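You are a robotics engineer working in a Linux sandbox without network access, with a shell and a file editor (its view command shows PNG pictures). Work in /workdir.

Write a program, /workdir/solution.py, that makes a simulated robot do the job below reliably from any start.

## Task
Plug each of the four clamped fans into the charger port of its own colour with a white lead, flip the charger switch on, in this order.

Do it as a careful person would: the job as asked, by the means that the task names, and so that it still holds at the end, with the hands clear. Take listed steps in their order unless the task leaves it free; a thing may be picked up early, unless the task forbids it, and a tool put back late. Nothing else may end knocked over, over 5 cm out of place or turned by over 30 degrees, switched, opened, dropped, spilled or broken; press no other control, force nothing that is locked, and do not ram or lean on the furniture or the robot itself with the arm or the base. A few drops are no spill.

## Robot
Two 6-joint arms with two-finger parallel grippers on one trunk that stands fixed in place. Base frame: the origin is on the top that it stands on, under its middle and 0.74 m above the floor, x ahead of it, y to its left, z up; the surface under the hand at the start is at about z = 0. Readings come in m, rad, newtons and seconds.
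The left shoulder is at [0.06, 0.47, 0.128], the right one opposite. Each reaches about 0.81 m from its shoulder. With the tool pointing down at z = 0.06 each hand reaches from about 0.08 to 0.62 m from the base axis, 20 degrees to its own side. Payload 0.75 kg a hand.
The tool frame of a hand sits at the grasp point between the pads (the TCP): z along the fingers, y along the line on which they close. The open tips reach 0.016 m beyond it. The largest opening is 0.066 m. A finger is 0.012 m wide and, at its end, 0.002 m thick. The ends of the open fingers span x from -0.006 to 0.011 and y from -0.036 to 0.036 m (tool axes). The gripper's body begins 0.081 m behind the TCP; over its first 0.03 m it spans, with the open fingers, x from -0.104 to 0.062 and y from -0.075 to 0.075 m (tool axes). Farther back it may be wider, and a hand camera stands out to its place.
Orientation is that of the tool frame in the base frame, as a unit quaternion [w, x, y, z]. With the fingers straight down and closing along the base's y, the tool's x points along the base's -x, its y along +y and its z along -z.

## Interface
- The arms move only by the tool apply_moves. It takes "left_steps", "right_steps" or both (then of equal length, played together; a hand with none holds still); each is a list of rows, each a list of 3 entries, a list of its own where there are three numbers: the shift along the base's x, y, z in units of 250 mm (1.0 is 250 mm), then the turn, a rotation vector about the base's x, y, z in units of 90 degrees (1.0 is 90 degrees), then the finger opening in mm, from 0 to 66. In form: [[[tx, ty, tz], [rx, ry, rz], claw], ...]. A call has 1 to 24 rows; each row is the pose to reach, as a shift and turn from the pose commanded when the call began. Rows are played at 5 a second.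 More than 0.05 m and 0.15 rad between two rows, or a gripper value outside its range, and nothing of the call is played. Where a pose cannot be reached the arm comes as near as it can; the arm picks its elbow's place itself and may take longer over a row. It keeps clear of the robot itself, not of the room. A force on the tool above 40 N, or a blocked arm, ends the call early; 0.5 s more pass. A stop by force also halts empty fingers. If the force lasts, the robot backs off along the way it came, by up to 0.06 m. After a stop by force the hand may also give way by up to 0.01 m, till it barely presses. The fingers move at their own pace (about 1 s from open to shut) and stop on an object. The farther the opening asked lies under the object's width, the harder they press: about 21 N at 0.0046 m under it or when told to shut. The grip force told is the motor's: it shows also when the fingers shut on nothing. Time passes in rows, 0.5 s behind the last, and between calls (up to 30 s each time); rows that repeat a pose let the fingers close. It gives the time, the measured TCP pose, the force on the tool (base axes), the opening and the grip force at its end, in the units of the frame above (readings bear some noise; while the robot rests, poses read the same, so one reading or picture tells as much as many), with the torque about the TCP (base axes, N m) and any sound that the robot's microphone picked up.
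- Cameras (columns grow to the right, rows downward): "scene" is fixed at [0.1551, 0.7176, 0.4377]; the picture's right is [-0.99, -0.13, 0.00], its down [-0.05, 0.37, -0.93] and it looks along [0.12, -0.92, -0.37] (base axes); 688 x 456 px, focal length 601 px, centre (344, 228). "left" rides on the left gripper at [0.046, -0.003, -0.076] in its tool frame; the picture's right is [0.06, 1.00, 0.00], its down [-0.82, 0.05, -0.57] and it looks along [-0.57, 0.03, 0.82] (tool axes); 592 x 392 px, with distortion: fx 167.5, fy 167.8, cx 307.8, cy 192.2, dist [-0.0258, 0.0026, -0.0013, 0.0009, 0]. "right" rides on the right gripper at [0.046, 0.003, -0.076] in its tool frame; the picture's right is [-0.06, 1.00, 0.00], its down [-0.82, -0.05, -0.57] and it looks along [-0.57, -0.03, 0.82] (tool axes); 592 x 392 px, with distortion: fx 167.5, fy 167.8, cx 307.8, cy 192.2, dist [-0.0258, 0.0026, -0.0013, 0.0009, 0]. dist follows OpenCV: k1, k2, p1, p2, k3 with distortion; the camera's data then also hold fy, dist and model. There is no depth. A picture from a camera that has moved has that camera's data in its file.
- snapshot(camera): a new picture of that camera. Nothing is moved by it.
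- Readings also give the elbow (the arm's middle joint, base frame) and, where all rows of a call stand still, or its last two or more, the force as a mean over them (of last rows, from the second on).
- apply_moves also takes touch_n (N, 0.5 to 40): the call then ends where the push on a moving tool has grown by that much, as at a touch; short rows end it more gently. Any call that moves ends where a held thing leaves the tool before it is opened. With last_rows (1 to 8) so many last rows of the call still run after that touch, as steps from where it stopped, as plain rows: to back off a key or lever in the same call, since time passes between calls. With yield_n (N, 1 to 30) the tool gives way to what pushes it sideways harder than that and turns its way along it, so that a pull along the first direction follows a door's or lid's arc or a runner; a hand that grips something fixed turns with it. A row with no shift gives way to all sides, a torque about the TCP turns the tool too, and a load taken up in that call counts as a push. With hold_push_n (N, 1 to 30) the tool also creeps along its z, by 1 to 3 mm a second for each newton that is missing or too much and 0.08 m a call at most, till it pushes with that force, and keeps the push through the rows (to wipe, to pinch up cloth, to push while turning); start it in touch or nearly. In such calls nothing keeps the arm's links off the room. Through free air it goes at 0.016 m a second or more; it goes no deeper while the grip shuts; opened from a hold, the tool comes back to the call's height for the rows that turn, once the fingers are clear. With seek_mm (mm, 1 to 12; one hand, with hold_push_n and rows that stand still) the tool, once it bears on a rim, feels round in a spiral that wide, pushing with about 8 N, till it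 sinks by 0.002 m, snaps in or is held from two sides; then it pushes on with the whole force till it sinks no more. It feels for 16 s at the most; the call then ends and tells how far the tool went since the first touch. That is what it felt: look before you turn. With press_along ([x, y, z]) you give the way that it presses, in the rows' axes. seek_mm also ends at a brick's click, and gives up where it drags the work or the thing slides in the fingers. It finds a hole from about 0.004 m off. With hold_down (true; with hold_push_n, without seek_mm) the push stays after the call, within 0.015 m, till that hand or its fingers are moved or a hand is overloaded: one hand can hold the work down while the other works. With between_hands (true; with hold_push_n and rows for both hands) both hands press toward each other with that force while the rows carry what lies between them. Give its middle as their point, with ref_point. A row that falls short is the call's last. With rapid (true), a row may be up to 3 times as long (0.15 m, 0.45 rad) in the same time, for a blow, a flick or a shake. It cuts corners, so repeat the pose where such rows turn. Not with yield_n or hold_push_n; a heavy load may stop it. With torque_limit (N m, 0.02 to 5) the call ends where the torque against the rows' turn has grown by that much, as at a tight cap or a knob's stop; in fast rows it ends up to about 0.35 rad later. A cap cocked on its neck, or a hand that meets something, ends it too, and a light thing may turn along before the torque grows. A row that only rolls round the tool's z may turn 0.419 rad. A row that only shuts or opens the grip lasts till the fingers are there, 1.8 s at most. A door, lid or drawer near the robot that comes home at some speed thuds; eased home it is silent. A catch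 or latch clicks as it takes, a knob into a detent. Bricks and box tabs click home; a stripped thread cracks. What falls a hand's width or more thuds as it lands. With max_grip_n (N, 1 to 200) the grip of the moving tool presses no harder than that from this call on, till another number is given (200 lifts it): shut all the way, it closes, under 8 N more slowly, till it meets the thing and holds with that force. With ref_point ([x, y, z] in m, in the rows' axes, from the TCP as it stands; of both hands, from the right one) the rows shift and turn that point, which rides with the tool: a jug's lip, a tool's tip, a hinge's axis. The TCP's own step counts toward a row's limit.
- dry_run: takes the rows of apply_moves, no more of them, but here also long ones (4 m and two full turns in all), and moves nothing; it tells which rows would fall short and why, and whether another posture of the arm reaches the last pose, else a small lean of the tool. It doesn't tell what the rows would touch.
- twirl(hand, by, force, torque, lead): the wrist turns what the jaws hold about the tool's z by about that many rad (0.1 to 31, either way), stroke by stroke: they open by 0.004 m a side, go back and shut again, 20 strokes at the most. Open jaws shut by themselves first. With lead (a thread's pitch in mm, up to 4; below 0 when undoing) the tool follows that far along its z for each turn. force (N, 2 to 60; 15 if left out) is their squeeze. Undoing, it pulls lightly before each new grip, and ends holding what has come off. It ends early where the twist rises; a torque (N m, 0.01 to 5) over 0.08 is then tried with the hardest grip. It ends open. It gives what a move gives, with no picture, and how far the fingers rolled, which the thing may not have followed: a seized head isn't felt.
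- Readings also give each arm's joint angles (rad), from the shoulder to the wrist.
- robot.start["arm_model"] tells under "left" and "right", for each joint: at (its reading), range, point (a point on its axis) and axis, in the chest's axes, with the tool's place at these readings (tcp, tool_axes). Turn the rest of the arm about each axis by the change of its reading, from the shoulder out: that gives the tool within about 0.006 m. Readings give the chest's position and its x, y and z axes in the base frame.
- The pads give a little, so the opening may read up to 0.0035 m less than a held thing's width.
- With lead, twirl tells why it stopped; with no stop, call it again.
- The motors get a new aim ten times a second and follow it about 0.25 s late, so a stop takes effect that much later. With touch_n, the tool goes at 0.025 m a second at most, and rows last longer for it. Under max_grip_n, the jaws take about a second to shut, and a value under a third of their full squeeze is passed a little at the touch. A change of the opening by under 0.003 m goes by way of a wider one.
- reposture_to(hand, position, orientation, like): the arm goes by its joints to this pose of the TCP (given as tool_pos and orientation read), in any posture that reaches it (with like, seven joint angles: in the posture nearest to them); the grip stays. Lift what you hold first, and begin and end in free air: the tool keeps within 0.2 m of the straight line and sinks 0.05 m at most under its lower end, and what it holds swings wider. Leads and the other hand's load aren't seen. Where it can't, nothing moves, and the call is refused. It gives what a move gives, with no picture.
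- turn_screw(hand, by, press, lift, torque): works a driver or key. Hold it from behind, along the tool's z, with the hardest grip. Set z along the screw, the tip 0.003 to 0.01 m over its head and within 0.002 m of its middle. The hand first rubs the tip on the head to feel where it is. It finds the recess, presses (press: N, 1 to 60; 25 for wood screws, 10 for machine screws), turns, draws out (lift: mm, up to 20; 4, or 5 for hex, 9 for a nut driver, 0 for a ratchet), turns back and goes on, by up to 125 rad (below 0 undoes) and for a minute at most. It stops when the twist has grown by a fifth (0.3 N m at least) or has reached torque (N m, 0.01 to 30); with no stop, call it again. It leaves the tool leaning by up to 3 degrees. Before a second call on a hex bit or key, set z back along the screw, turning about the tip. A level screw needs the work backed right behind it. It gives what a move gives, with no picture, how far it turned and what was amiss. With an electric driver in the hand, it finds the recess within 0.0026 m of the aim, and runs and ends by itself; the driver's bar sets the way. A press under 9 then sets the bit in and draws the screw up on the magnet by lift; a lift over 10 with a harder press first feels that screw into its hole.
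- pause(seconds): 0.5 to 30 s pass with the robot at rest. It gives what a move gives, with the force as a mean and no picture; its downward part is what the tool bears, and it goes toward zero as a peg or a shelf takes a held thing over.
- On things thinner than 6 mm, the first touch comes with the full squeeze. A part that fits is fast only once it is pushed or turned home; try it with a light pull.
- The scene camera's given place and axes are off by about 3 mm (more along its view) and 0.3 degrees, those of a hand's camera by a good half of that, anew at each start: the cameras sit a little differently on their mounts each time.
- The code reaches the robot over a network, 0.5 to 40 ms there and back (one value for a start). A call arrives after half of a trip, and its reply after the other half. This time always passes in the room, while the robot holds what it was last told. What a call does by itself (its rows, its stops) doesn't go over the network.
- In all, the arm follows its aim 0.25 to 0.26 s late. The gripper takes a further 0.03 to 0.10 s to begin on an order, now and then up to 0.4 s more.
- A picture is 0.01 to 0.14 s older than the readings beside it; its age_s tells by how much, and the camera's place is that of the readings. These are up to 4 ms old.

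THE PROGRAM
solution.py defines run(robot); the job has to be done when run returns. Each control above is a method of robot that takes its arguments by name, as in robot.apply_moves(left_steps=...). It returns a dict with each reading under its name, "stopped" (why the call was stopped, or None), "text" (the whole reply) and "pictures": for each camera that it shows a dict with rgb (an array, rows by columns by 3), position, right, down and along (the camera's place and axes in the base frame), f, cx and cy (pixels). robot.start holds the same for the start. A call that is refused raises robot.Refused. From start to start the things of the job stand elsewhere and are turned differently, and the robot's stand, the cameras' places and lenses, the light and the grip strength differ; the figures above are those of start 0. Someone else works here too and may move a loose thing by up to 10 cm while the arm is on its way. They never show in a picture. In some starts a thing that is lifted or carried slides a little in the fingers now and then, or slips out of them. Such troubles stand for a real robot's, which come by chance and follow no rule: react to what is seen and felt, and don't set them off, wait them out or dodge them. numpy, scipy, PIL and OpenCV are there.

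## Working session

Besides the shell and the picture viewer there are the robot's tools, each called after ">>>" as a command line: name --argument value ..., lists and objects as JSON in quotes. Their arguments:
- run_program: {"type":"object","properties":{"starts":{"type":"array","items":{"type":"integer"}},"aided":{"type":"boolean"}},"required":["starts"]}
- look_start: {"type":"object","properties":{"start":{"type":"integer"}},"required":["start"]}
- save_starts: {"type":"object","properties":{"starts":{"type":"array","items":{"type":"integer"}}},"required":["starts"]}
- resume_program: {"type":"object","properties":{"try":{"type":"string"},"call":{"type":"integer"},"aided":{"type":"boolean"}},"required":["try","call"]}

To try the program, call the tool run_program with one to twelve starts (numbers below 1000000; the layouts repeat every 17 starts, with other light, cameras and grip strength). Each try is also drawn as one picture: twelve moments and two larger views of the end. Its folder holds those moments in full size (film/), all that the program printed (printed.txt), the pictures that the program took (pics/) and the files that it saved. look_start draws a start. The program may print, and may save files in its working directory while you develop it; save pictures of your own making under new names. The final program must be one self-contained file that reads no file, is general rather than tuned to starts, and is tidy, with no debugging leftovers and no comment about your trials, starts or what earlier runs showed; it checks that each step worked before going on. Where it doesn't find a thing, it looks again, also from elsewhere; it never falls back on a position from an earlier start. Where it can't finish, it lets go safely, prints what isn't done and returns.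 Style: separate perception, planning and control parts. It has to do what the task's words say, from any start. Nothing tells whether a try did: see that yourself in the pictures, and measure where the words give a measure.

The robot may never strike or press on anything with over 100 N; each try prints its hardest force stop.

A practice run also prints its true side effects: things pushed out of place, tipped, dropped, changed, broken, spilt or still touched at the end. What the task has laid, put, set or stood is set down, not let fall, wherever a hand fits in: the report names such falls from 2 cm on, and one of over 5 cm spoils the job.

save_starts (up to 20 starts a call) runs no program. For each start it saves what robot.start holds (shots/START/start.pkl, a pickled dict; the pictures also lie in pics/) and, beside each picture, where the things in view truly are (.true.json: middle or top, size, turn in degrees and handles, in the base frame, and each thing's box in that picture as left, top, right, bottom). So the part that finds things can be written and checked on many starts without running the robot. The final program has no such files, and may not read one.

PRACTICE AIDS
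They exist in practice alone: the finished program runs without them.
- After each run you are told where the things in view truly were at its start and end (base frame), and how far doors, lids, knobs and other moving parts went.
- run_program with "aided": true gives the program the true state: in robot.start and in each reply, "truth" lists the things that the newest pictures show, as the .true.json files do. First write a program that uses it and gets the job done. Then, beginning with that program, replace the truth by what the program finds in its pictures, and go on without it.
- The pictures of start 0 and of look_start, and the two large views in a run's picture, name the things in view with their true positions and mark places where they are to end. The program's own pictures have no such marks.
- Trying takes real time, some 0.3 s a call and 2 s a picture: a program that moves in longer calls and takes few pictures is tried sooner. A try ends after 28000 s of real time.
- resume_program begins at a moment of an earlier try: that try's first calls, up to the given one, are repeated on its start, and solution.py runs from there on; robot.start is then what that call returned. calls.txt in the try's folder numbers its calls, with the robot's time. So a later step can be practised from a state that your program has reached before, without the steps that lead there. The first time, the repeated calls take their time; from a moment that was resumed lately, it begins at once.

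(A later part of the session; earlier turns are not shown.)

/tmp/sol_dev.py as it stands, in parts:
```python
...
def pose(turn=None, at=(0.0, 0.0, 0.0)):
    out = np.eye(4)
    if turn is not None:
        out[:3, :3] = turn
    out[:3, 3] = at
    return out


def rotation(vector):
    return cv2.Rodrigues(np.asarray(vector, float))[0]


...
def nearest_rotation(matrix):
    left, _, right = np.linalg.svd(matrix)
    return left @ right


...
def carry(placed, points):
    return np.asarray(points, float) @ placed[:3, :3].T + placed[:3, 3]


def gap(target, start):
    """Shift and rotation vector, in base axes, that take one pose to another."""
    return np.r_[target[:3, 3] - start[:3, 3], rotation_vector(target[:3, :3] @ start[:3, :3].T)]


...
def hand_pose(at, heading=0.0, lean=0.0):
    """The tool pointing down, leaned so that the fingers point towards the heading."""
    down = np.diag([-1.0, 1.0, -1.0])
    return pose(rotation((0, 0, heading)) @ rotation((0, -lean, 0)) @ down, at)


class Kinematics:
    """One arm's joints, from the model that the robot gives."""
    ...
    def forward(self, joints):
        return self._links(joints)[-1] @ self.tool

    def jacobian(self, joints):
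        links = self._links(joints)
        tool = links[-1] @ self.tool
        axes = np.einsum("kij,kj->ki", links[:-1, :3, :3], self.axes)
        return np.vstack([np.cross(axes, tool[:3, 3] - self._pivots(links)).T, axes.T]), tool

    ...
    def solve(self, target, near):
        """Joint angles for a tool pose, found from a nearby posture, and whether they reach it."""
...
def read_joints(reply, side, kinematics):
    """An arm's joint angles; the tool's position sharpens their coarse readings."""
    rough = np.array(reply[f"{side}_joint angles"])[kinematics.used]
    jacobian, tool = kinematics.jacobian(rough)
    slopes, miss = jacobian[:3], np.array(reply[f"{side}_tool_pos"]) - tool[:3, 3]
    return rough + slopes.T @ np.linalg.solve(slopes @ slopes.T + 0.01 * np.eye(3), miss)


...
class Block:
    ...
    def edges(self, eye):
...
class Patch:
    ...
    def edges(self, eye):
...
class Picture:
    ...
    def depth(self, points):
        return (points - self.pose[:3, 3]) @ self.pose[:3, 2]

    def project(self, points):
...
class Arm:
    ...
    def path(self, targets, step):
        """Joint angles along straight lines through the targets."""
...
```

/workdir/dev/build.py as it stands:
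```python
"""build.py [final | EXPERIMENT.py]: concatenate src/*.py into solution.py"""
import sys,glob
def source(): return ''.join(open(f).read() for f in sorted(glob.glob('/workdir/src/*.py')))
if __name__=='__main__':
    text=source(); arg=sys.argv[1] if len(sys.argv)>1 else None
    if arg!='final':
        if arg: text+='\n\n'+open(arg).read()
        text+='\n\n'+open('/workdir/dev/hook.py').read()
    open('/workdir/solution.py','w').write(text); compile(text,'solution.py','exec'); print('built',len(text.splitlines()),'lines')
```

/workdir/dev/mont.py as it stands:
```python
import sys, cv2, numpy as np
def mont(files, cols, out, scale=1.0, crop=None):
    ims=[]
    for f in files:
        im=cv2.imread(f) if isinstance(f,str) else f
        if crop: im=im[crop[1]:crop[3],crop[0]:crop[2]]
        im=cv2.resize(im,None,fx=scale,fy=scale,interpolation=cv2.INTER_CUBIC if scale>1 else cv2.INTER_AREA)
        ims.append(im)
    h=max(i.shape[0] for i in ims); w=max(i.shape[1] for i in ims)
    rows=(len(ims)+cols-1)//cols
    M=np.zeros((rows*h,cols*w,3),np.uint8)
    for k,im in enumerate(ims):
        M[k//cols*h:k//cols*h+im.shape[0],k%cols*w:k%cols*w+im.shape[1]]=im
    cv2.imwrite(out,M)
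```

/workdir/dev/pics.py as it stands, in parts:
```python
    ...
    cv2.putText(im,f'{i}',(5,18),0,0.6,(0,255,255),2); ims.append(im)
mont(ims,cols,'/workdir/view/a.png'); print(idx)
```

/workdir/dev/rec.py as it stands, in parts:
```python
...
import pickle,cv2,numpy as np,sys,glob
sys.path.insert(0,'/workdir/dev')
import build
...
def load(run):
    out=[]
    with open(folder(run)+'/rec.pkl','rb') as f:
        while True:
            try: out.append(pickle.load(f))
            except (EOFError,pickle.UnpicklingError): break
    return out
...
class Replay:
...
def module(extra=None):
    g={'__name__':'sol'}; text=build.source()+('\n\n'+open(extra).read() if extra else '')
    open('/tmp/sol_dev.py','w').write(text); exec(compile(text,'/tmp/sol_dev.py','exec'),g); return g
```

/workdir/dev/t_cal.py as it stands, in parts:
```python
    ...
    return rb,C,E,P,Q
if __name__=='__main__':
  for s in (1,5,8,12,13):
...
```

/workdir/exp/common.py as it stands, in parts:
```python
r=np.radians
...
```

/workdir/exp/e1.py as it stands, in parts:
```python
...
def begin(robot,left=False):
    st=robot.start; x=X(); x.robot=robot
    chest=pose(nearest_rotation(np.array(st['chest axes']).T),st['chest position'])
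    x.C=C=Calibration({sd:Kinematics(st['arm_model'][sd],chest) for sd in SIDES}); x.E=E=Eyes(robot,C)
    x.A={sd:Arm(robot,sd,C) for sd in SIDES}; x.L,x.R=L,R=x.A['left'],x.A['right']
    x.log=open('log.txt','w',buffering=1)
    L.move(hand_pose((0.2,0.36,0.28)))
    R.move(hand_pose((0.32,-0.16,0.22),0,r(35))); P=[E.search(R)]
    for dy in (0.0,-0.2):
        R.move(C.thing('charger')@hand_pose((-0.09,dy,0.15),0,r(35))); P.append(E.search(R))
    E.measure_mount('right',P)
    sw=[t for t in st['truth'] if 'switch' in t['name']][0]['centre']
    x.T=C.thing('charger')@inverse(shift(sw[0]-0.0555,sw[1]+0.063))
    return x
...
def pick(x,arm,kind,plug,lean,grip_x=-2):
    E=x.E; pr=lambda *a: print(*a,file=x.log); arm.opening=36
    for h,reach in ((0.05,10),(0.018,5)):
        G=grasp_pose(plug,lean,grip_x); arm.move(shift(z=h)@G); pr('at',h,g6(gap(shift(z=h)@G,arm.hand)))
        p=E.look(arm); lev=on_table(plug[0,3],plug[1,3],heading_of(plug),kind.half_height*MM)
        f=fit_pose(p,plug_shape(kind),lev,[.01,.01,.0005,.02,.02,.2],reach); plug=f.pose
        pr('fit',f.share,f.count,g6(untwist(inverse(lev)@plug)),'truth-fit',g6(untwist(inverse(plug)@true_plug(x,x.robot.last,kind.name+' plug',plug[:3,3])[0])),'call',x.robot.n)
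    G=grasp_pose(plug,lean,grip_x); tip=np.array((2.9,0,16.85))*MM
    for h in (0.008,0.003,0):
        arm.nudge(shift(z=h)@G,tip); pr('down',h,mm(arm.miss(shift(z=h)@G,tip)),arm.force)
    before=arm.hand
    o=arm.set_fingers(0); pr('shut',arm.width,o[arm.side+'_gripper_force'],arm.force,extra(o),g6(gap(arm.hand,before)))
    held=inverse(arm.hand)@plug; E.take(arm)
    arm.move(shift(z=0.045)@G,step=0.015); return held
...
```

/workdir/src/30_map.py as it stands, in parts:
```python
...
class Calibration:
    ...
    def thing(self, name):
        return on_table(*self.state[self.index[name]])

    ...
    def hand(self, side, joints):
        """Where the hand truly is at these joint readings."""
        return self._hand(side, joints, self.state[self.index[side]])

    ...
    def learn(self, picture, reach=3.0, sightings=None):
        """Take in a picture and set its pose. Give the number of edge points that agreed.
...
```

```bash
cd /workdir; cat runs/008_start0/log.txt | cut -c1-260
```

```text
at 0.05 [-0.4 -0.3 -1.  -0.4 -0.7 -0.4]
fit 0.7924528301886793 42 [-0.4  1.3 -0.  -0.  -0.1 -0.5] truth-fit [ 0.4 -1.3  0.7  0.   0.1  0.5] call 11
at 0.018 [ 2.2  0.4 -0.6  0.1  0.3 -0.5]
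fit 0.8363636363636363 46 [ 0.4 -0.4 -0.1 -0.1  0.3  0.2] truth-fit [ 0.  -0.9  0.8  0.1 -0.3  0.3] call 13
down 0.008 [-0.  -0.3  0.3] [1.1 0.5 4.4]
down 0.003 [ 0.9 -1.   0.8] [0.1 0.8 3.4]
down 0 [ 0.2 -0.4 -0.6] [1.3 1.2 3.8]
shut 0.0121 20.8 [-0.6 -0.5  7.3] [] [-0.2 -0.1 -0.5 -0.   0.1 -0. ]
lifted in hand 0.84 53 [  0.5   0.4  -0.    0.3 -10.9  -0.4] w 0.0121 truth-fit [-0.3 -0.6  0.6] [0.351, -0.389, 0.05] -68.0 92 call 20
front in hand 0.84 52 [ 0.3  0.  -0.5  0.  -1.4  0.1] w 0.0121 truth-fit [-1.   1.7  0.7] [0.41, -0.335, 0.045] -89.0 83 call 22
d -12 [ 0.2 -0.6  0.8] [-0.2  0.   0.3] [-7.2 -3.  -1.5]
d -7 [ 0.2  0.2 -0.3] [-0.2  0.   0.3] [-7.7 -1.9 -1.5]
-7 in hand 0.88 52 [-0.4 -0.  -0.6  0.2  8.2 -0.1] w 0.0121 truth-fit [-0.2  1.2  1.5] [0.42, -0.334, 0.05] -90.0 80 call 25
d -4 [-0.1 -1.3  1.6] [-0.3 -0.5 -0.1] [ 7.3  4.3 -2.1]
d -2 [-2.   0.5 -1.6] [-0.   0.5  0. ] [-0.8 -0.4 -5.3]
-2 in hand 0.88 52 [ 0.2  0.  -0.1  0.1 -0.1  0.1] w 0.0121 truth-fit [-0.6  1.5  1.9] [0.427, -0.334, 0.052] -89.0 89 call 28
push 2 [ 1.5 -0.2  3.2] [-1.9  0.7 -4.2] []
push 4 [ 1.6 -0.   4.1] [-7.4 -2.  -4.3] []
push 6 [1.6 0.3 4.7] [-13.7  -2.6  -4. ] []
pushed in hand 0.88 52 [ 0.1  0.  -0.1  0.1 -0.   0.1] w 0.0121 truth-fit [-0.5  2.1  1.2] [0.429, -0.333, 0.054] -89.0 89 call 32
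push 8 [1.9 0.1 5.3] [-19.4  -3.3  -3.3] []
push 10 [1.9 0.5 5.7] [-23.3  -4.7  -1.7] []
push 12 [2.  1.3 5.5] [-28.6  -5.2  -0.3] []
pushed in hand 0.88 52 [ 0.1 -0.  -0.1 -0.  -0.  -0. ] w 0.0121 truth-fit [-0.6  2.2  1.1] [0.429, -0.332, 0.055] -89.0 88 call 36
push 14 [2.  1.7 5. ] [-31.6  -4.9   1.2] []
push 16 [1.9 1.9 4.6] [-34.3  -6.2   1.7] []
push 18 [3.4 1.6 3.5] [-35.7  -7.3   0.9] []
push 20 [5.  2.  3.2] [-35.4  -5.6   0.2] []
pushed in hand 0.9 55 [-2.8 -0.  -0.1 -0.1 -0.8  0. ] w 0.0122 truth-fit [-2.4  6.5  2.2] [0.429, -0.332, 0.054] -90.0 88 call 41
relax [ 6.5 -3.7  2.3] [-11.3   1.1   3.1]
open []
{'name': 'narrow plug', 'centre': [0.423, -0.333, 0.005], 'size': [0.013, 0.009, 0.04], 'yaw': -54.0, 'tilt': 90, 'foot_top_z': [0.0, 0.009]}
{'name': 'narrow plug', 'centre': [0.423, -0.333, 0.005], 'size': [0.013, 0.009, 0.04], 'yaw': -54.0, 'tilt': 90, 'foot_top_z': [0.0, 0.009]}
at 0.05 [ 1.6  0.3 -1.7 -0.3  0.  -1.3]
fit 0.7627118644067796 45 [-0.9 -3.3 -0.2  0.1  0.1 -1.2] truth-fit [ 0.8  3.3  0.3 -0.1 -0.1  1.2] call 50
at 0.018 [ 1.7 -0.7  0.7 -0.1  0.1 -0.1]
fit 0.7230769230769231 47 [ 0.4 -0.3 -0.1  0.1 -0.1 -0.3] truth-fit [ 0.5  3.6  0.2 -0.1  0.1  1.5] call 52
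down 0.008 [ 0.8 -0.7  0.4] [0.7 0.3 3.8]
down 0.003 [ 0.6 -0.1  0.1] [0.8 0.4 4.2]
down 0 [ 0.3 -0.1 -1.9] [-5.2 -0.4 11.4]
shut 0.0161 20.5 [0.2 1.3 6.8] [] [ 0.1  0.1 -1.8 -0.  -0.   0.1]
lifted in hand 0.74 53 [  0.5   0.3   0.5   0.1 -10.7   0.5] w 0.0161 truth-fit [-0.2  3.9  0.5] [0.318, -0.305, 0.05] -71.0 90 call 59
front in hand 0.89 62 [-0.3 -0.1 -0.8 -0.1  9.4 -0.1] w 0.0161 truth-fit [-4.3  6.8  0.9] [0.403, -0.141, 0.024] -90.0 80 call 61
d -12 [ 0.8 -0.3  4.9] [ 0.4 -0.2  0.1] [ 7.3  8.  -2. ]
d -7 [-0.8 -0.2 -0.2] [ 0.2  0.4 -0.5] [-0.4  0.9 -4.9]
-7 in hand 0.84 57 [-0.1  0.   0.1  0.   0.4 -0. ] w 0.0161 truth-fit [-4.4  7.9  0.5] [0.416, -0.136, 0.033] -88.0 89 call 64
d -4 [-0.5  0.8 -1.5] [-0.1  0.2 -0.2] [-5.  -5.4 -0.1]
d -2 [ 0.4 -0.2  0.8] [-0.1  0.1 -0.2] [-6.  -6.5  0.1]
-2 in hand 0.87 59 [-0.   0.   0.   0.   0.1  0.1] w 0.0161 truth-fit [-4.4  7.2  1.1] [0.418, -0.135, 0.032] -88.0 89 call 67
push 2 [-0.8  1.1 -1.2] [-5.7 -6.6  0. ] []
push 4 [ 0.7  1.6 -1.4] [-7.2 -5.5  1.5] []
push 6 [ 3.5  1.8 -1.1] [-6.6 -5.9 -0.6] []
pushed in hand 0.9 61 [-0.   0.   0.  -0.   0.2 -0. ] w 0.0161 truth-fit [-4.1  8.1  1.1] [0.425, -0.133, 0.032] -88.0 89 call 71
push 8 [ 5.7  1.8 -1.4] [-5.5 -7.2  0.1] []
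push 10 [ 6.   2.3 -1.4] [-9.1 -8.2  0. ] []
push 12 [ 6.   2.7 -1.7] [-11.1  -8.3   1.3] []
pushed in hand 0.9 61 [-0.   0.   0.  -0.1  0.2  0. ] w 0.0161 truth-fit [-6.8 10.9  0.9] [0.427, -0.132, 0.031] -88.0 89 call 75
push 14 [ 8.   0.8 -2.9] [-14.3  -9.    1. ] []
push 16 [ 8.3  1.5 -3.5] [-15.8 -10.    1.1] []
push 18 [ 8.5  2.3 -4. ] [-18.2 -10.8   2.9] []
push 20 [ 8.5  3.2 -4.5] [-20.2 -10.7   2.3] []
pushed in hand 0.87 59 [-0.1  0.   0.   0.1 -0.1 -0.3] w 0.0161 truth-fit [-7.4 10.8  1.1] [0.427, -0.129, 0.029] -89.0 88 call 80
relax [ 8.8  2.3 -6.7] [0.  5.4 1.6]
open []
{'name': 'wide plug', 'centre': [0.425, -0.131, 0.007], 'size': [0.017, 0.01, 0.042], 'yaw': -74.0, 'tilt': 81, 'foot_top_z': [-0.001, 0.015]}
{'name': 'wide plug', 'centre': [0.425, -0.131, 0.007], 'size': [0.017, 0.01, 0.042], 'yaw': -74.0, 'tilt': 81, 'foot_top_z': [-0.001, 0.015]}
[[ -1.2   0.   22.    3.5 -13.1  -3.7]
 [  1.8  20.6   8.4   3.7   3.9   1. ]]
```

```bash
cd /workdir; cat > dev/over.py <<'E'
"""replay a run with the current sources; draw the believed shapes on its pictures.
over.py RUN EXP|- "[calls]" cols scale [crop]"""
import sys,os; sys.path.insert(0,'/workdir/dev')
from rec import *
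from mont import mont
def draw(g,im,p,shape,placed,sc,col):
    eye=g['carry'](g['inverse'](placed),p.pose[:3,3])
    for part in shape:
        for e in part.edges(eye):
            pts=np.linspace(e.start,e.end,6); ac=g['unit'](np.cross(e.end-e.start,pts-eye)); ac*=np.sign(ac@e.outward)[:,None]
            w=g['carry'](placed,pts+ac*e.radius)
            if (p.depth(w)>0.02).all(): cv2.polylines(im,[((p.project(w)+0.5)*sc*16-8).astype(np.int32)],False,col,1,cv2.LINE_AA,4)
def replay(run,exp,calls=None,stop=None,verbose=False):
    g=module(None if exp=='-' else exp); rb=Replay(run,stop); shots={}; os.makedirs('/tmp/rp',exist_ok=True); os.chdir('/tmp/rp')
    take=g['Eyes'].take; learn=g['Calibration'].learn; fit=g['fit_pose']
    def take2(s,arm):
        p=take(s,arm); p.n=rb.n; p.fits=[]; p.things={n:(sh,s.calibration.thing(n)) for n,sh in s.calibration.shapes.items()}; shots[rb.n]=p; return p
    def learn2(s,p,*a,**k):
        h=s.hand(p.side,p.joints); c=s.thing('charger'); n=learn(s,p,*a,**k); p.things={m:(sh,s.thing(m)) for m,sh in s.shapes.items()}; p.good=n
        if verbose: print('learn',p.n,p.side[0],n,round(p.surprise),(g['gap'](c@g['inverse'](s.thing('charger'))@p.hand,h)*[1e3,1e3,1e3,57.3,57.3,57.3]).round(1))
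        return n
    def fit2(p,shape,*a,**k):
        f=fit(p,shape,*a,**k); p.fits.append((shape,f.pose)); return f
    g['Eyes'].take=take2; g['Calibration'].learn=learn2; g['fit_pose']=fit2
    try: g['run'](rb)
    except End as e: print(e)
    return g,shots
if __name__=='__main__':
    calls=eval(sys.argv[3]); cols=int(sys.argv[4]); sc=float(sys.argv[5]); crop=eval(sys.argv[6]) if len(sys.argv)>6 else (0,0,592,392)
    g,shots=replay(sys.argv[1],sys.argv[2],stop=max(calls)+1,verbose=os.environ.get('V')); ims=[]
    for n in calls:
        p=shots[n]; im=cv2.resize(np.clip(p.image,0,255).astype(np.uint8)[:,:,::-1],None,fx=sc,fy=sc,interpolation=cv2.INTER_CUBIC)
        if not os.environ.get('PLAIN'):
            for sh,T in p.things.values(): draw(g,im,p,sh,T,sc,(0,0,255))
            for sh,T in p.fits[-1:]: draw(g,im,p,sh,T,sc,(255,0,255))
        im=im[int(crop[1]*sc):int(crop[3]*sc),int(crop[0]*sc):int(crop[2]*sc)].copy(); cv2.putText(im,f'{n} {getattr(p,"good","")}',(5,18),0,0.6,(0,255,255),2); ims.append(im)
    mont(ims,cols,'/workdir/view/a.png')
E
export OMP_NUM_THREADS=1 OPENBLAS_NUM_THREADS=1; V=1 python3 dev/over.py 008_start0 /workdir/exp/e1.py "[22,28,32,41,48,61,67,80]" 2 1.9 "(90,60,500,260)"
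```

```text
learn 3 r 471 11 [  9.4 -35.1   0.7   4.3   1.    7.4]
learn 5 r 610 2 [-0.6 -0.6 -1.4  0.1 -0.  -0. ]
learn 7 r 532 3 [ 2.7  0.   0.1  0.1 -0.1  0.2]
learn 9 r 167 2 [ 1.4 -0.5  0.  -0.2  0.2 -0.2]
learn 11 r 97 0 [ 0.  -0.1  0.1 -0.1  0.   0.1]
learn 13 r 91 1 [ 0.4  0.1  0.1 -0.2  0.   0. ]
learn 20 r 103 4 [ 0.1 -0.  -0.2  0.3  0.1  0.1]
learn 22 r 212 2 [-0.5 -0.3 -0.4 -0.2  0.  -0. ]
learn 25 r 210 0 [-0.  -0.  -0.1  0.   0.  -0. ]
learn 28 r 238 2 [-0.1 -0.1  0.1  0.   0.1 -0. ]
learn 32 r 254 1 [-0.1 -0.1  0.1 -0.  -0.  -0. ]
learn 36 r 257 1 [-0.  -0.1  0.  -0.   0.  -0. ]
learn 41 r 251 4 [-0.3 -0.1 -0.1 -0.   0.   0. ]
learn 48 r 180 2 [ 0.7  0.4  0.1  0.  -0.1  0. ]
learn 50 r 106 0 [-0.2 -0.2 -0.  -0.   0.   0. ]
learn 52 r 108 0 [ 0.1 -0.  -0.  -0.1  0.   0. ]
learn 59 r 68 1 [ 0.  -0.   0.   0.1 -0.   0.1]
learn 61 r 266 3 [-0.2 -0.1  0.4 -0.1  0.1 -0.2]
learn 64 r 320 4 [ 0.  -0.2  0.4 -0.  -0.   0. ]
learn 67 r 340 10 [-0.1  0.  -0.4  0.   0.   0. ]
learn 71 r 360 2 [ 0.1  0.   0.1 -0.   0.  -0. ]
learn 75 r 371 3 [-0.1 -0.1 -0.1 -0.   0.  -0. ]
learn 80 r 358 2 [ 0.1 -0.1 -0.1 -0.  -0.  -0. ]
end
```

View /workdir/view/a.png

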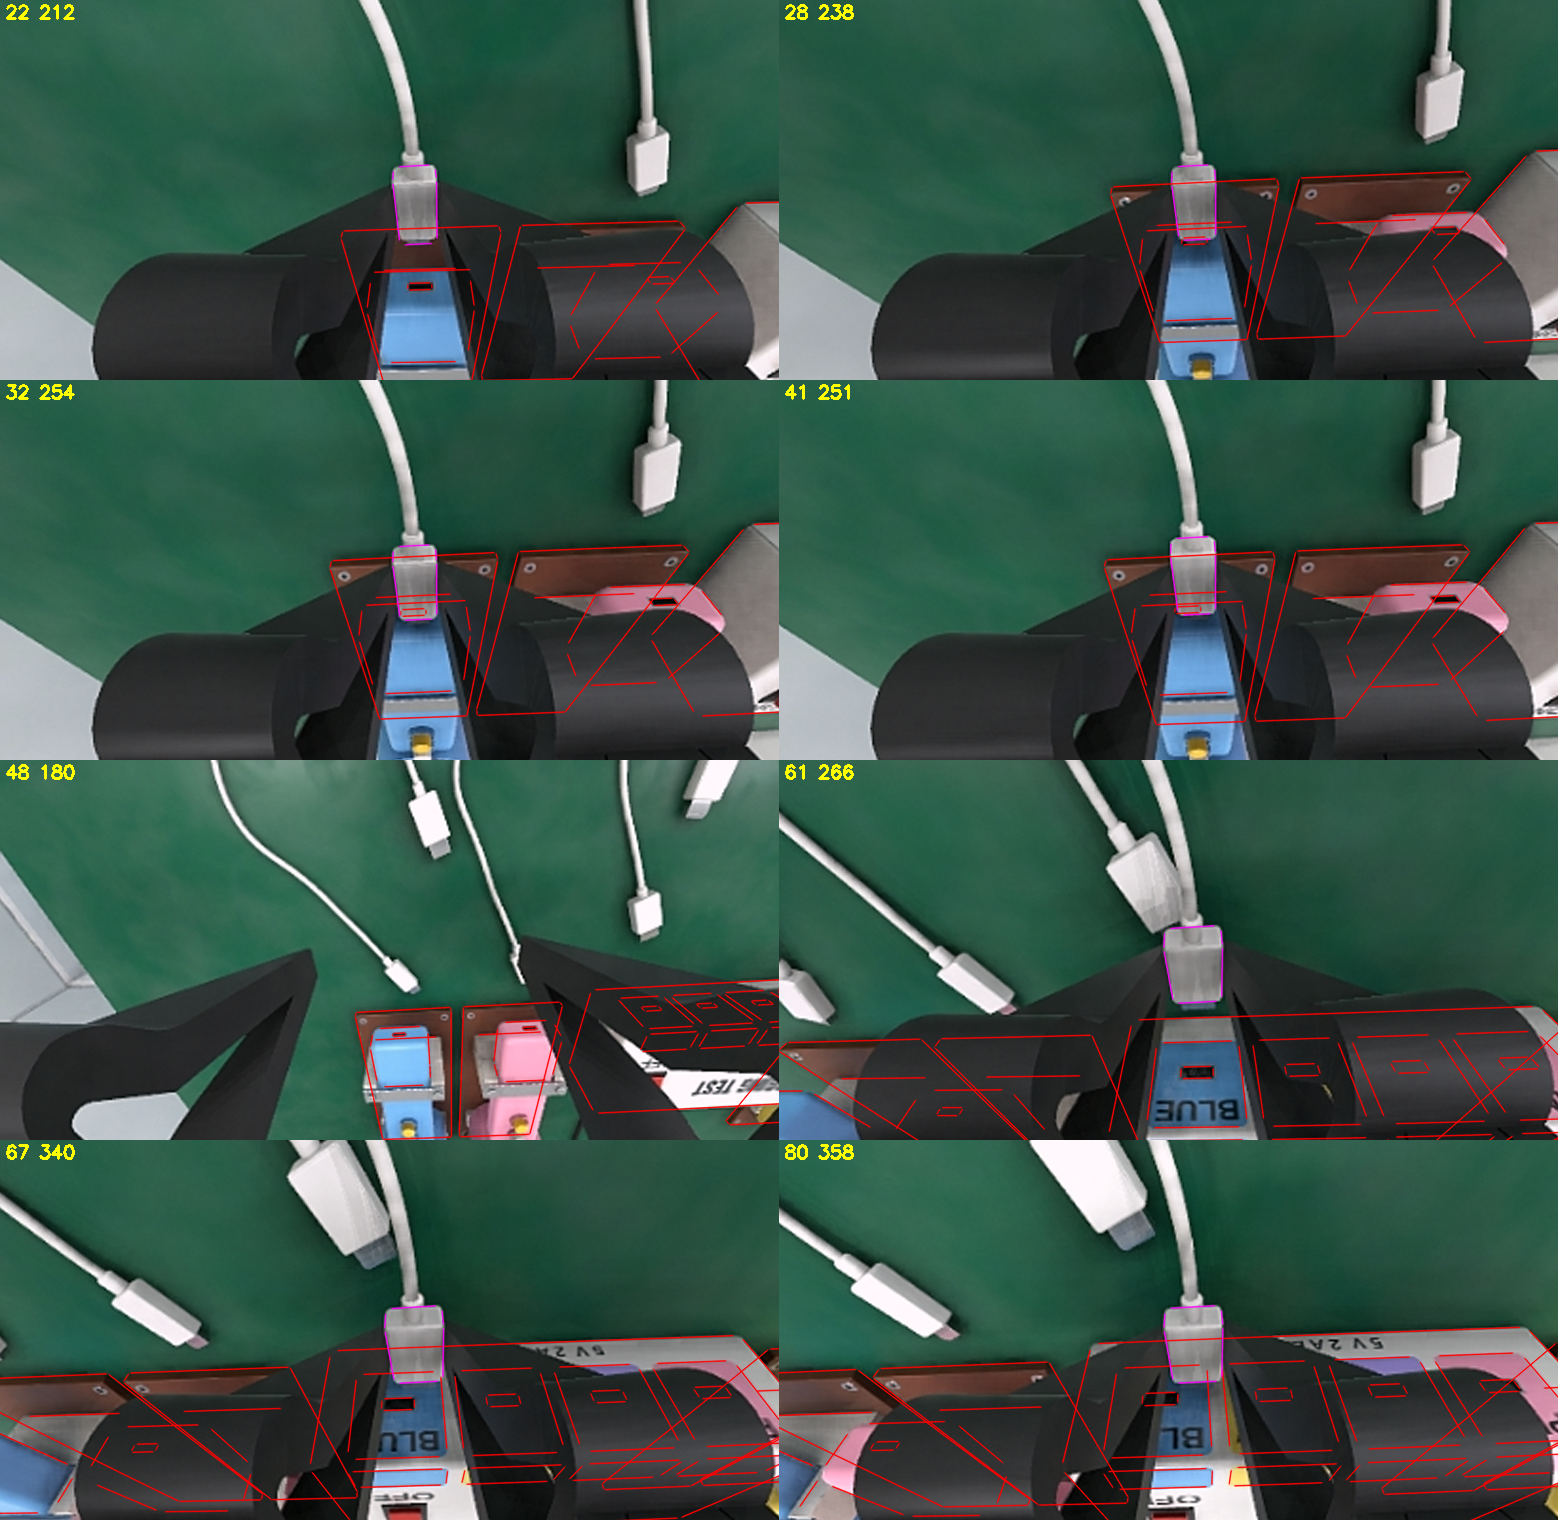

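```bash
cd /workdir; cat > dev/joints.py <<'E'
"""joints.py RUN side [from to]: per call change of aim, change of joints, offset (mrad)"""
import sys; sys.path.insert(0,'/workdir/dev')
from rec import *
g=module(); globals().update({k:v for k,v in g.items() if k!='__name__'})
def series(run,sd):
    R=load(run); st=R[0][2]
    K=Kinematics(st['arm_model'][sd],pose(nearest_rotation(np.array(st['chest axes']).T),st['chest position']))
    q=read_joints(st,sd,K); aim=q.copy(); out=[]
    for n,(nm,kw,o) in enumerate(R):
        if nm!='apply_moves' or sd+'_steps' not in kw or 'refused' in o: continue
        T=K.forward(aim); aims=[aim]
        for s in kw[sd+'_steps']:
            aims.append(K.solve(pose(rotation(np.array(s[1])*np.pi/2)@T[:3,:3],T[:3,3]+np.array(s[0])*.25),aims[-1])[0])
        q2=read_joints(o,sd,K); out.append((n,np.array(aims),q,q2,o,kw)); q=q2; aim=aims[-1] if not o['stopped'] else q2
    return K,out
if __name__=='__main__':
    K,S=series(sys.argv[1],sys.argv[2]); a,b=(int(sys.argv[3]),int(sys.argv[4])) if len(sys.argv)>3 else (0,9999)
    f=lambda v:' '.join(f'{x*1000:6.1f}' for x in v)
    for n,A,q,q2,o,kw in S:
        if a<=n<=b: print(f'{n:3d} {len(A)-1:2d} daim',f(A[-1]-A[0]),'| dq',f(q2-q),'| e',f(q2-A[-1]))
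E
python3 dev/joints.py 008_start0 right 8 31;  python3 dev/joints.py 008_start0 right 47 72
```

```text
  8  7 daim -291.9  190.1 -304.6  573.8  528.6 -611.2 | dq -297.7  167.3 -295.8  580.0  528.7 -611.0 | e   -7.3  -20.7   18.9    9.0   -5.4  -10.5
 10  7 daim -248.5 -185.5  547.0  104.9 -726.5 -743.2 | dq -257.2 -157.6  519.9  126.8 -698.5 -771.0 | e  -16.0    7.2   -8.3   30.9   22.7  -38.4
 12  3 daim   21.5  102.5   65.2  -14.7 -157.1   31.3 | dq   16.3   67.5   74.5   -4.9 -159.8   14.0 | e  -21.2  -27.7    1.0   40.7   20.0  -55.7
 14  4 daim   -8.3   40.6    4.7   30.5  -41.9  -27.2 | dq   -1.8   40.9    6.7   21.1  -46.8  -12.0 | e  -14.8  -27.4    3.0   31.3   15.1  -40.5
 15  3 daim   -1.4   15.3    4.3    8.0  -16.9  -13.5 | dq    1.5   19.2    0.4    7.9   -8.2  -18.0 | e  -11.8  -23.5   -0.9   31.1   23.8  -45.0
 16  3 daim   -1.0    6.2    6.7    0.0  -20.4   -0.0 | dq   -6.0    3.5    7.7   20.7  -19.3  -17.0 | e  -16.7  -26.3    0.1   51.9   24.9  -62.0
 17  1 daim    0.0    0.0    0.0    0.0    0.0    0.0 | dq   -0.1    1.6    0.3   -0.0   -0.3    0.0 | e  -16.9  -24.7    0.3   51.8   24.6  -62.0
 19  6 daim    8.4 -156.3  -83.8  -52.2  202.3   65.5 | dq    6.4 -127.3  -69.8  -60.6  193.5   75.0 | e  -18.9    4.3   14.3   43.4   15.7  -52.5
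 21  7 daim  169.5  344.7 -412.2 -196.6  280.9  674.8 | dq  185.2  320.9 -404.2 -228.0  267.5  715.0 | e   -3.2  -19.5   22.3   12.1    2.3  -12.3
 23  3 daim  -20.4   24.6  -57.7   59.0   71.4  -51.0 | dq  -19.3   25.7  -56.1   51.9   60.7  -45.0 | e   -2.2  -18.4   23.9    5.0   -8.4   -6.3
 24  3 daim   -6.5   12.3  -20.4    0.0    8.8  -11.9 | dq   -7.6   10.1  -18.5    2.8    7.3   -9.0 | e   -3.3  -20.6   25.8    7.8   -9.8   -3.4
 26  4 daim   38.4  -86.9  123.5 -112.6 -179.8  115.5 | dq   30.8  -51.7  100.5  -95.0 -166.4   89.0 | e  -10.9   14.5    2.8   25.4    3.6  -29.9
 27  3 daim   -7.4   -0.8  -22.6  -11.2   -0.0    0.0 | dq   -2.5   -2.8   -3.3  -15.8   -6.3    9.0 | e   -6.0   12.5   22.1   20.8   -2.7  -20.9
 29  2 daim   -2.2    5.2   -7.2    1.1    1.6   -3.2 | dq   -1.1   -0.7   -3.6    0.3   -0.9   -2.0 | e   -4.9    6.6   25.7   19.9   -5.2  -19.7
 30  2 daim   -2.2    5.2   -7.2    1.1    1.6   -3.2 | dq   -0.3   -0.7   -3.2    2.9    4.7   -2.0 | e   -3.0    0.6   29.7   21.7   -2.1  -18.5
 31  2 daim   -2.2    5.2   -7.2    1.1    1.6   -3.2 | dq   -0.4    0.3   -3.4    3.8    4.7   -3.0 | e   -1.1   -4.3   33.6   24.4    0.9  -18.3
 47  5 daim   66.6  -36.4  -60.8  147.1  362.3   20.2 | dq   68.2  -36.7  -69.6  138.2  371.5   26.0 | e  -10.2   15.9    8.6    6.0    4.0  -14.0
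 49  6 daim  136.8 -144.0  532.5 -162.0 -708.6 -124.1 | dq  130.6 -155.8  519.6 -131.3 -699.7 -155.0 | e  -16.4    4.2   -4.4   36.7   13.0  -44.9
 51  3 daim    0.0  122.6   48.2  -73.1 -129.9  118.6 | dq    5.9   91.0   53.7  -77.7 -134.9  122.0 | e  -10.5  -27.4    1.1   32.1    7.9  -41.5
 53  4 daim   -5.2   31.7    6.9  -17.4  -36.8   21.1 | dq   -5.1   31.1    9.7  -11.6  -41.6    9.0 | e  -10.3  -28.1    3.9   37.9    3.1  -53.6
 54  3 daim   -0.9   16.1    3.3  -16.9  -16.2   23.6 | dq   -0.1   15.4    3.8  -14.4  -15.0   29.0 | e   -9.5  -28.8    4.4   40.4    4.4  -48.2
 55  3 daim   -0.8   10.1    2.9  -10.0  -13.4   -0.0 | dq    0.8    4.2    0.7   -7.4   -4.5    0.0 | e   -8.0  -34.7    2.2   43.0   13.3  -48.2
 56  1 daim    0.0    0.0    0.0    0.0    0.0    0.0 | dq   -0.3    6.0    2.0   -3.5   -8.0    2.0 | e   -8.3  -28.7    4.2   39.4    5.2  -46.2
 58  6 daim    4.8 -154.7  -79.0   85.7  189.5  -85.1 | dq    2.6 -123.8  -65.6   68.1  183.8  -70.0 | e  -10.4    2.2   17.5   21.8   -0.5  -31.1
 60  9 daim  181.0  682.3 -876.1   35.3  446.7  433.5 | dq  190.5  660.8 -860.8   20.7  437.8  459.0 | e   -1.0  -19.3   32.8    7.2   -9.4   -5.6
 62  5 daim   45.5  -82.9  102.8 -146.2 -132.5  124.7 | dq   43.0  -42.1   84.2 -150.0 -132.5  126.0 | e   -3.4   21.5   14.2    3.4   -9.4   -4.3
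 63  3 daim  -14.3   -2.8  -28.4    0.0   -0.0  -22.0 | dq  -10.4   -1.6  -13.2   -0.2   -0.3  -21.0 | e    0.5   22.7   29.4    3.2   -9.6   -3.3
 65  3 daim   -0.2   42.1   -6.9   -0.0   -0.0    0.0 | dq   -2.4   -0.3   -1.9   -0.3   -3.4   -0.0 | e   -1.8  -19.7   34.4    3.0  -13.1   -3.3
 66  3 daim   -1.8    7.3   -5.6    0.0   -0.0   -0.0 | dq   -0.6    8.2   -5.6    0.5   -2.3   -0.0 | e   -0.7  -18.8   34.4    3.5  -15.3   -3.3
 68  2 daim   -3.2    4.1   -6.9    1.4    1.8   -4.6 | dq   -2.9    4.4   -7.1    0.1    0.8   -3.0 | e   -0.3  -18.4   34.2    2.2  -16.3   -1.7
 69  2 daim   -3.2    4.1   -6.9    1.4    1.8   -4.6 | dq   -2.0    3.7   -5.1    1.2   -0.5   -4.0 | e    0.9  -18.8   35.9    2.0  -18.6   -1.1
 70  2 daim   -3.2    4.1   -6.9    1.4    1.8   -4.6 | dq   -4.4    4.5   -8.8    2.6    0.9   -5.0 | e   -0.3  -18.3   34.0    3.3  -19.5   -1.5
 72  2 daim   -3.2    4.1   -6.9    1.4    1.8   -4.6 | dq   -3.4    4.4   -5.6    0.8   -0.9   -5.0 | e   -0.4  -18.0   35.3    2.7  -22.1   -1.9
```

```bash
cd /workdir; cat > dev/t_play.py <<'E'
import sys; sys.path.insert(0,'/workdir/dev')
from joints import *
from scipy.optimize import least_squares
f=lambda v:' '.join(f'{x*1000:6.1f}' for x in v)
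def data(run,sd,skip=()):
    K,S=series(run,sd); D=[]
    for n,A,q,q2,o,kw in S:
        if any(a<=n<=b for a,b in skip): continue
        d=np.diff(A,axis=0); way=np.zeros(6)
        for row in d: way=np.where(np.abs(row)>3e-4,np.sign(row),way)
        way=way*(np.abs(q2-q)>0.004)
        D.append((K.forward(A[-1]),q2,way))
    return K,D
def fit(run,sd,skip=(),show=False):
    K,D=data(run,sd,skip); st=load(run)[0][2]; T0=K.forward(read_joints(st,sd,K))
    G=[]
    for T,q,w in D:
        J,tool=K.jacobian(q); c=carry(tool,(0,0,-0.1)); G.append((J[:3]+np.cross(J[3:].T,c-tool[:3,3]).T)[2])
    def res(p):
        out=[]
        for (T,q,w),gv in zip(D,G):
            a=K.solve(pose(T[:3,:3]@rotation(p[3:6]),T[:3,3]+p[:3]),q)[0]
            out.append((q-a-(p[6:12]*gv-w*p[12:18]))*(w!=0))
        return np.r_[np.ravel(out),p[6:12]*0.01]
    s=least_squares(res,np.zeros(18),loss='soft_l1',f_scale=0.002,x_scale=0.01); p=s.x; r=res(p)[:-6].reshape(-1,6)
    Tc=pose(T0[:3,:3]@rotation(p[3:6]),T0[:3,3]+p[:3])
    print(run,sd[0],'dp',f(p[:3]),'cmd0',Tc[:3,3].round(4),'rot vs down',f(gap(Tc,hand_pose((0,0,0)))[3:]),'read',f(gap(T0,hand_pose((0,0,0)))[3:]));print('   grav',f(p[6:12]),'half',f(p[12:18]),'rms',f(r.std(0)))
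    if show:
        for (T,q,w),x in zip(D,r): print(f(x),w,q.round(2))
fit('008_start0','right',((15,17),(29,46),(55,56),(68,99)),True)
for s in (1,5,8,12,13): fit(f'007_start{s}','right')
E
export OMP_NUM_THREADS=1 OPENBLAS_NUM_THREADS=1; python3 dev/t_play.py
```

```text
008_start0 r dp   -1.5   -1.6    5.0 cmd0 [ 0.2827 -0.2134  0.292 ] rot vs down    6.4   -1.5    1.7 read   -7.7    6.2    2.1
   grav    0.0  -47.2  -12.7   67.6   15.6    0.5 half    2.9   15.9    8.9    4.2    4.5    3.9 rms    1.4    2.6    3.1    3.3    2.7    5.2
  -1.1    0.4    0.2    4.0   -2.0    0.7 [ 1.  1.  1. -1. -1.  1.] [ 1.13 -0.04  1.76 -0.6   1.2   1.29]
   1.4    0.7   -0.5   -1.5    3.0    8.9 [-1.  1. -1. -1. -1.  1.] [ 1.12  0.32  1.55 -0.66  1.13  1.33]
   0.4   -6.2    8.6   -0.1   -4.2    2.2 [-1. -1.  1.  1. -1. -1.] [ 0.77 -0.21  2.17 -0.61  0.84  1.06]
  -2.7   -1.1    1.8    4.3   -2.4   -5.0 [-1.  1. -1.  1.  1. -1.] [ 0.48 -0.04  1.88 -0.03  1.37  0.45]
  -1.0   -1.8   -2.9    2.5    1.2   -0.8 [-1. -1.  1.  1. -1. -1.] [ 0.22 -0.2   2.4   0.1   0.67 -0.32]
  -0.5   -1.9    3.8   -4.3   -0.7   -0.0 [ 1.  1.  1. -1. -1.  1.] [ 0.23 -0.13  2.47  0.09  0.51 -0.31]
   0.0   -1.4    5.1   -7.5   -5.7    9.9 [-0.  1.  1.  1. -1. -1.] [ 0.23 -0.09  2.48  0.11  0.46 -0.32]
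   1.6   -4.2    1.4    4.1    4.6   -4.6 [ 1. -1. -1. -1.  1.  1.] [ 0.23 -0.19  2.42  0.08  0.63 -0.28]
   2.1    0.9   -0.4   -6.1    1.0    2.1 [-1.  1. -1. -1. -1. -1.] [ 0.42  0.13  2.01 -0.15  0.9   0.44]
   3.1    1.0    1.2   -4.1   -1.2    6.3 [-1.  1. -1.  1.  1. -1.] [ 0.4   0.15  1.95 -0.1   0.96  0.39]
   2.0   -1.6    3.1   -0.0   -2.6    9.1 [-1.  1. -1.  0.  1. -1.] [ 0.39  0.16  1.94 -0.09  0.97  0.38]
   0.6    2.9   -1.6    4.8    3.0   -4.5 [ 1. -1.  1. -1. -1.  1.] [ 0.42  0.11  2.04 -0.19  0.8   0.47]
   0.0    0.0    0.0   -0.1    0.0    0.0 [-0. -0. -0. -1.  0.  0.] [ 0.42  0.11  2.03 -0.2   0.79  0.48]
   0.1    3.6   -7.9    1.3    6.9   -0.5 [ 1. -1. -1.  1.  1.  1.] [ 0.5  -0.05  1.88 -0.04  1.36  0.47]
  -1.7    0.6   -4.1    4.8    3.3  -13.1 [ 1. -1.  1. -1. -1. -1.] [ 0.63 -0.2   2.4  -0.18  0.66  0.32]
   0.0    3.0   -1.7   -4.1    1.2    3.5 [ 0.  1.  1. -1. -1.  1.] [ 0.64 -0.11  2.45 -0.25  0.52  0.44]
  -2.0    2.5    0.5   -0.4   -2.8   -6.3 [-1.  1.  1. -1. -1.  1.] [ 0.63 -0.08  2.46 -0.26  0.48  0.45]
   0.0    1.9   -0.0    1.3   -0.9    0.0 [-0.  1.  0. -1. -1.  1.] [ 0.63 -0.06  2.47 -0.28  0.47  0.48]
   0.0   -1.3   -0.8   -0.5    0.6   -0.6 [ 0. -1. -1.  1.  1. -1.] [ 0.64 -0.18  2.4  -0.22  0.64  0.41]
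  -2.0   -2.0   -1.1    0.2    0.4   -5.8 [-1.  1. -1. -1. -1. -1.] [ 0.83  0.48  1.54 -0.2   1.08  0.87]
   1.1    6.3   -0.1   -1.6    0.1    2.9 [ 1. -1.  1. -1. -1.  1.] [ 0.87  0.44  1.63 -0.35  0.94  0.99]
  -0.7    0.0   -2.5    0.0    0.0   -3.4 [-1. -0. -1.  0.  0. -1.] [ 0.86  0.44  1.61 -0.35  0.94  0.97]
  -0.0   -0.0    0.0    0.0    0.0    0.0 [-0.  0. -0.  0.  0.  0.] [ 0.86  0.44  1.61 -0.35  0.94  0.97]
   0.0   -2.2    1.2    0.0   -0.0    0.0 [-0.  1. -1.  0.  0.  0.] [ 0.86  0.45  1.61 -0.35  0.94  0.97]
007_start1 r dp   -1.4    0.1    6.5 cmd0 [ 0.3134 -0.2761  0.343 ] rot vs down    6.2   -9.0    1.1 read   -8.7    7.8    0.7
   grav    0.0  -40.6  -32.8  -80.1  -97.5    0.2 half    2.4   12.2   11.8    3.3    3.9    2.8 rms    2.0    7.4    4.3    2.4    3.2    2.8
007_start5 r dp    1.5    2.5    9.0 cmd0 [ 0.4233 -0.3273  0.2444] rot vs down    5.3  -12.1    4.9 read   -5.4   11.7    1.3
   grav   -0.0  -27.8  -64.1 -124.0    3.3    0.2 half    0.0   15.5    9.0    2.0    3.2    0.8 rms    3.1    6.0    2.4    1.3    3.5    5.0
007_start8 r dp   -1.7   -0.4    8.0 cmd0 [ 0.3078 -0.1735  0.2735] rot vs down   11.0  -13.3    2.5 read   -7.7    5.3    1.1
   grav    0.0  -50.4  -31.6 -193.4 -191.3   -0.1 half    6.9   16.6   11.5    1.4    4.5    4.7 rms    2.8    4.9    4.3    2.5    6.4    2.9
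007_start12 r dp   -1.6    0.4    6.4 cmd0 [ 0.3821 -0.3446  0.2882] rot vs down    7.0   -8.9    0.5 read   -5.3    6.7    0.5
   grav   -0.0  -43.6  -29.4  -69.2 -185.0    0.3 half    3.1   16.1    7.8    2.8    4.7    0.1 rms    2.0    3.7    4.7    2.5    3.8    3.2
007_start13 r dp   -0.2    1.0    4.9 cmd0 [ 0.2697 -0.3837  0.3713] rot vs down    5.0  -11.5    1.0 read   -2.2    3.7   -0.1
   grav   -0.0  -37.2  -54.2 -183.5 -119.6    0.1 half    1.8   15.9    7.6    2.9    4.4    3.1 rms    4.6    3.4    3.7    2.2    4.8    4.9
```

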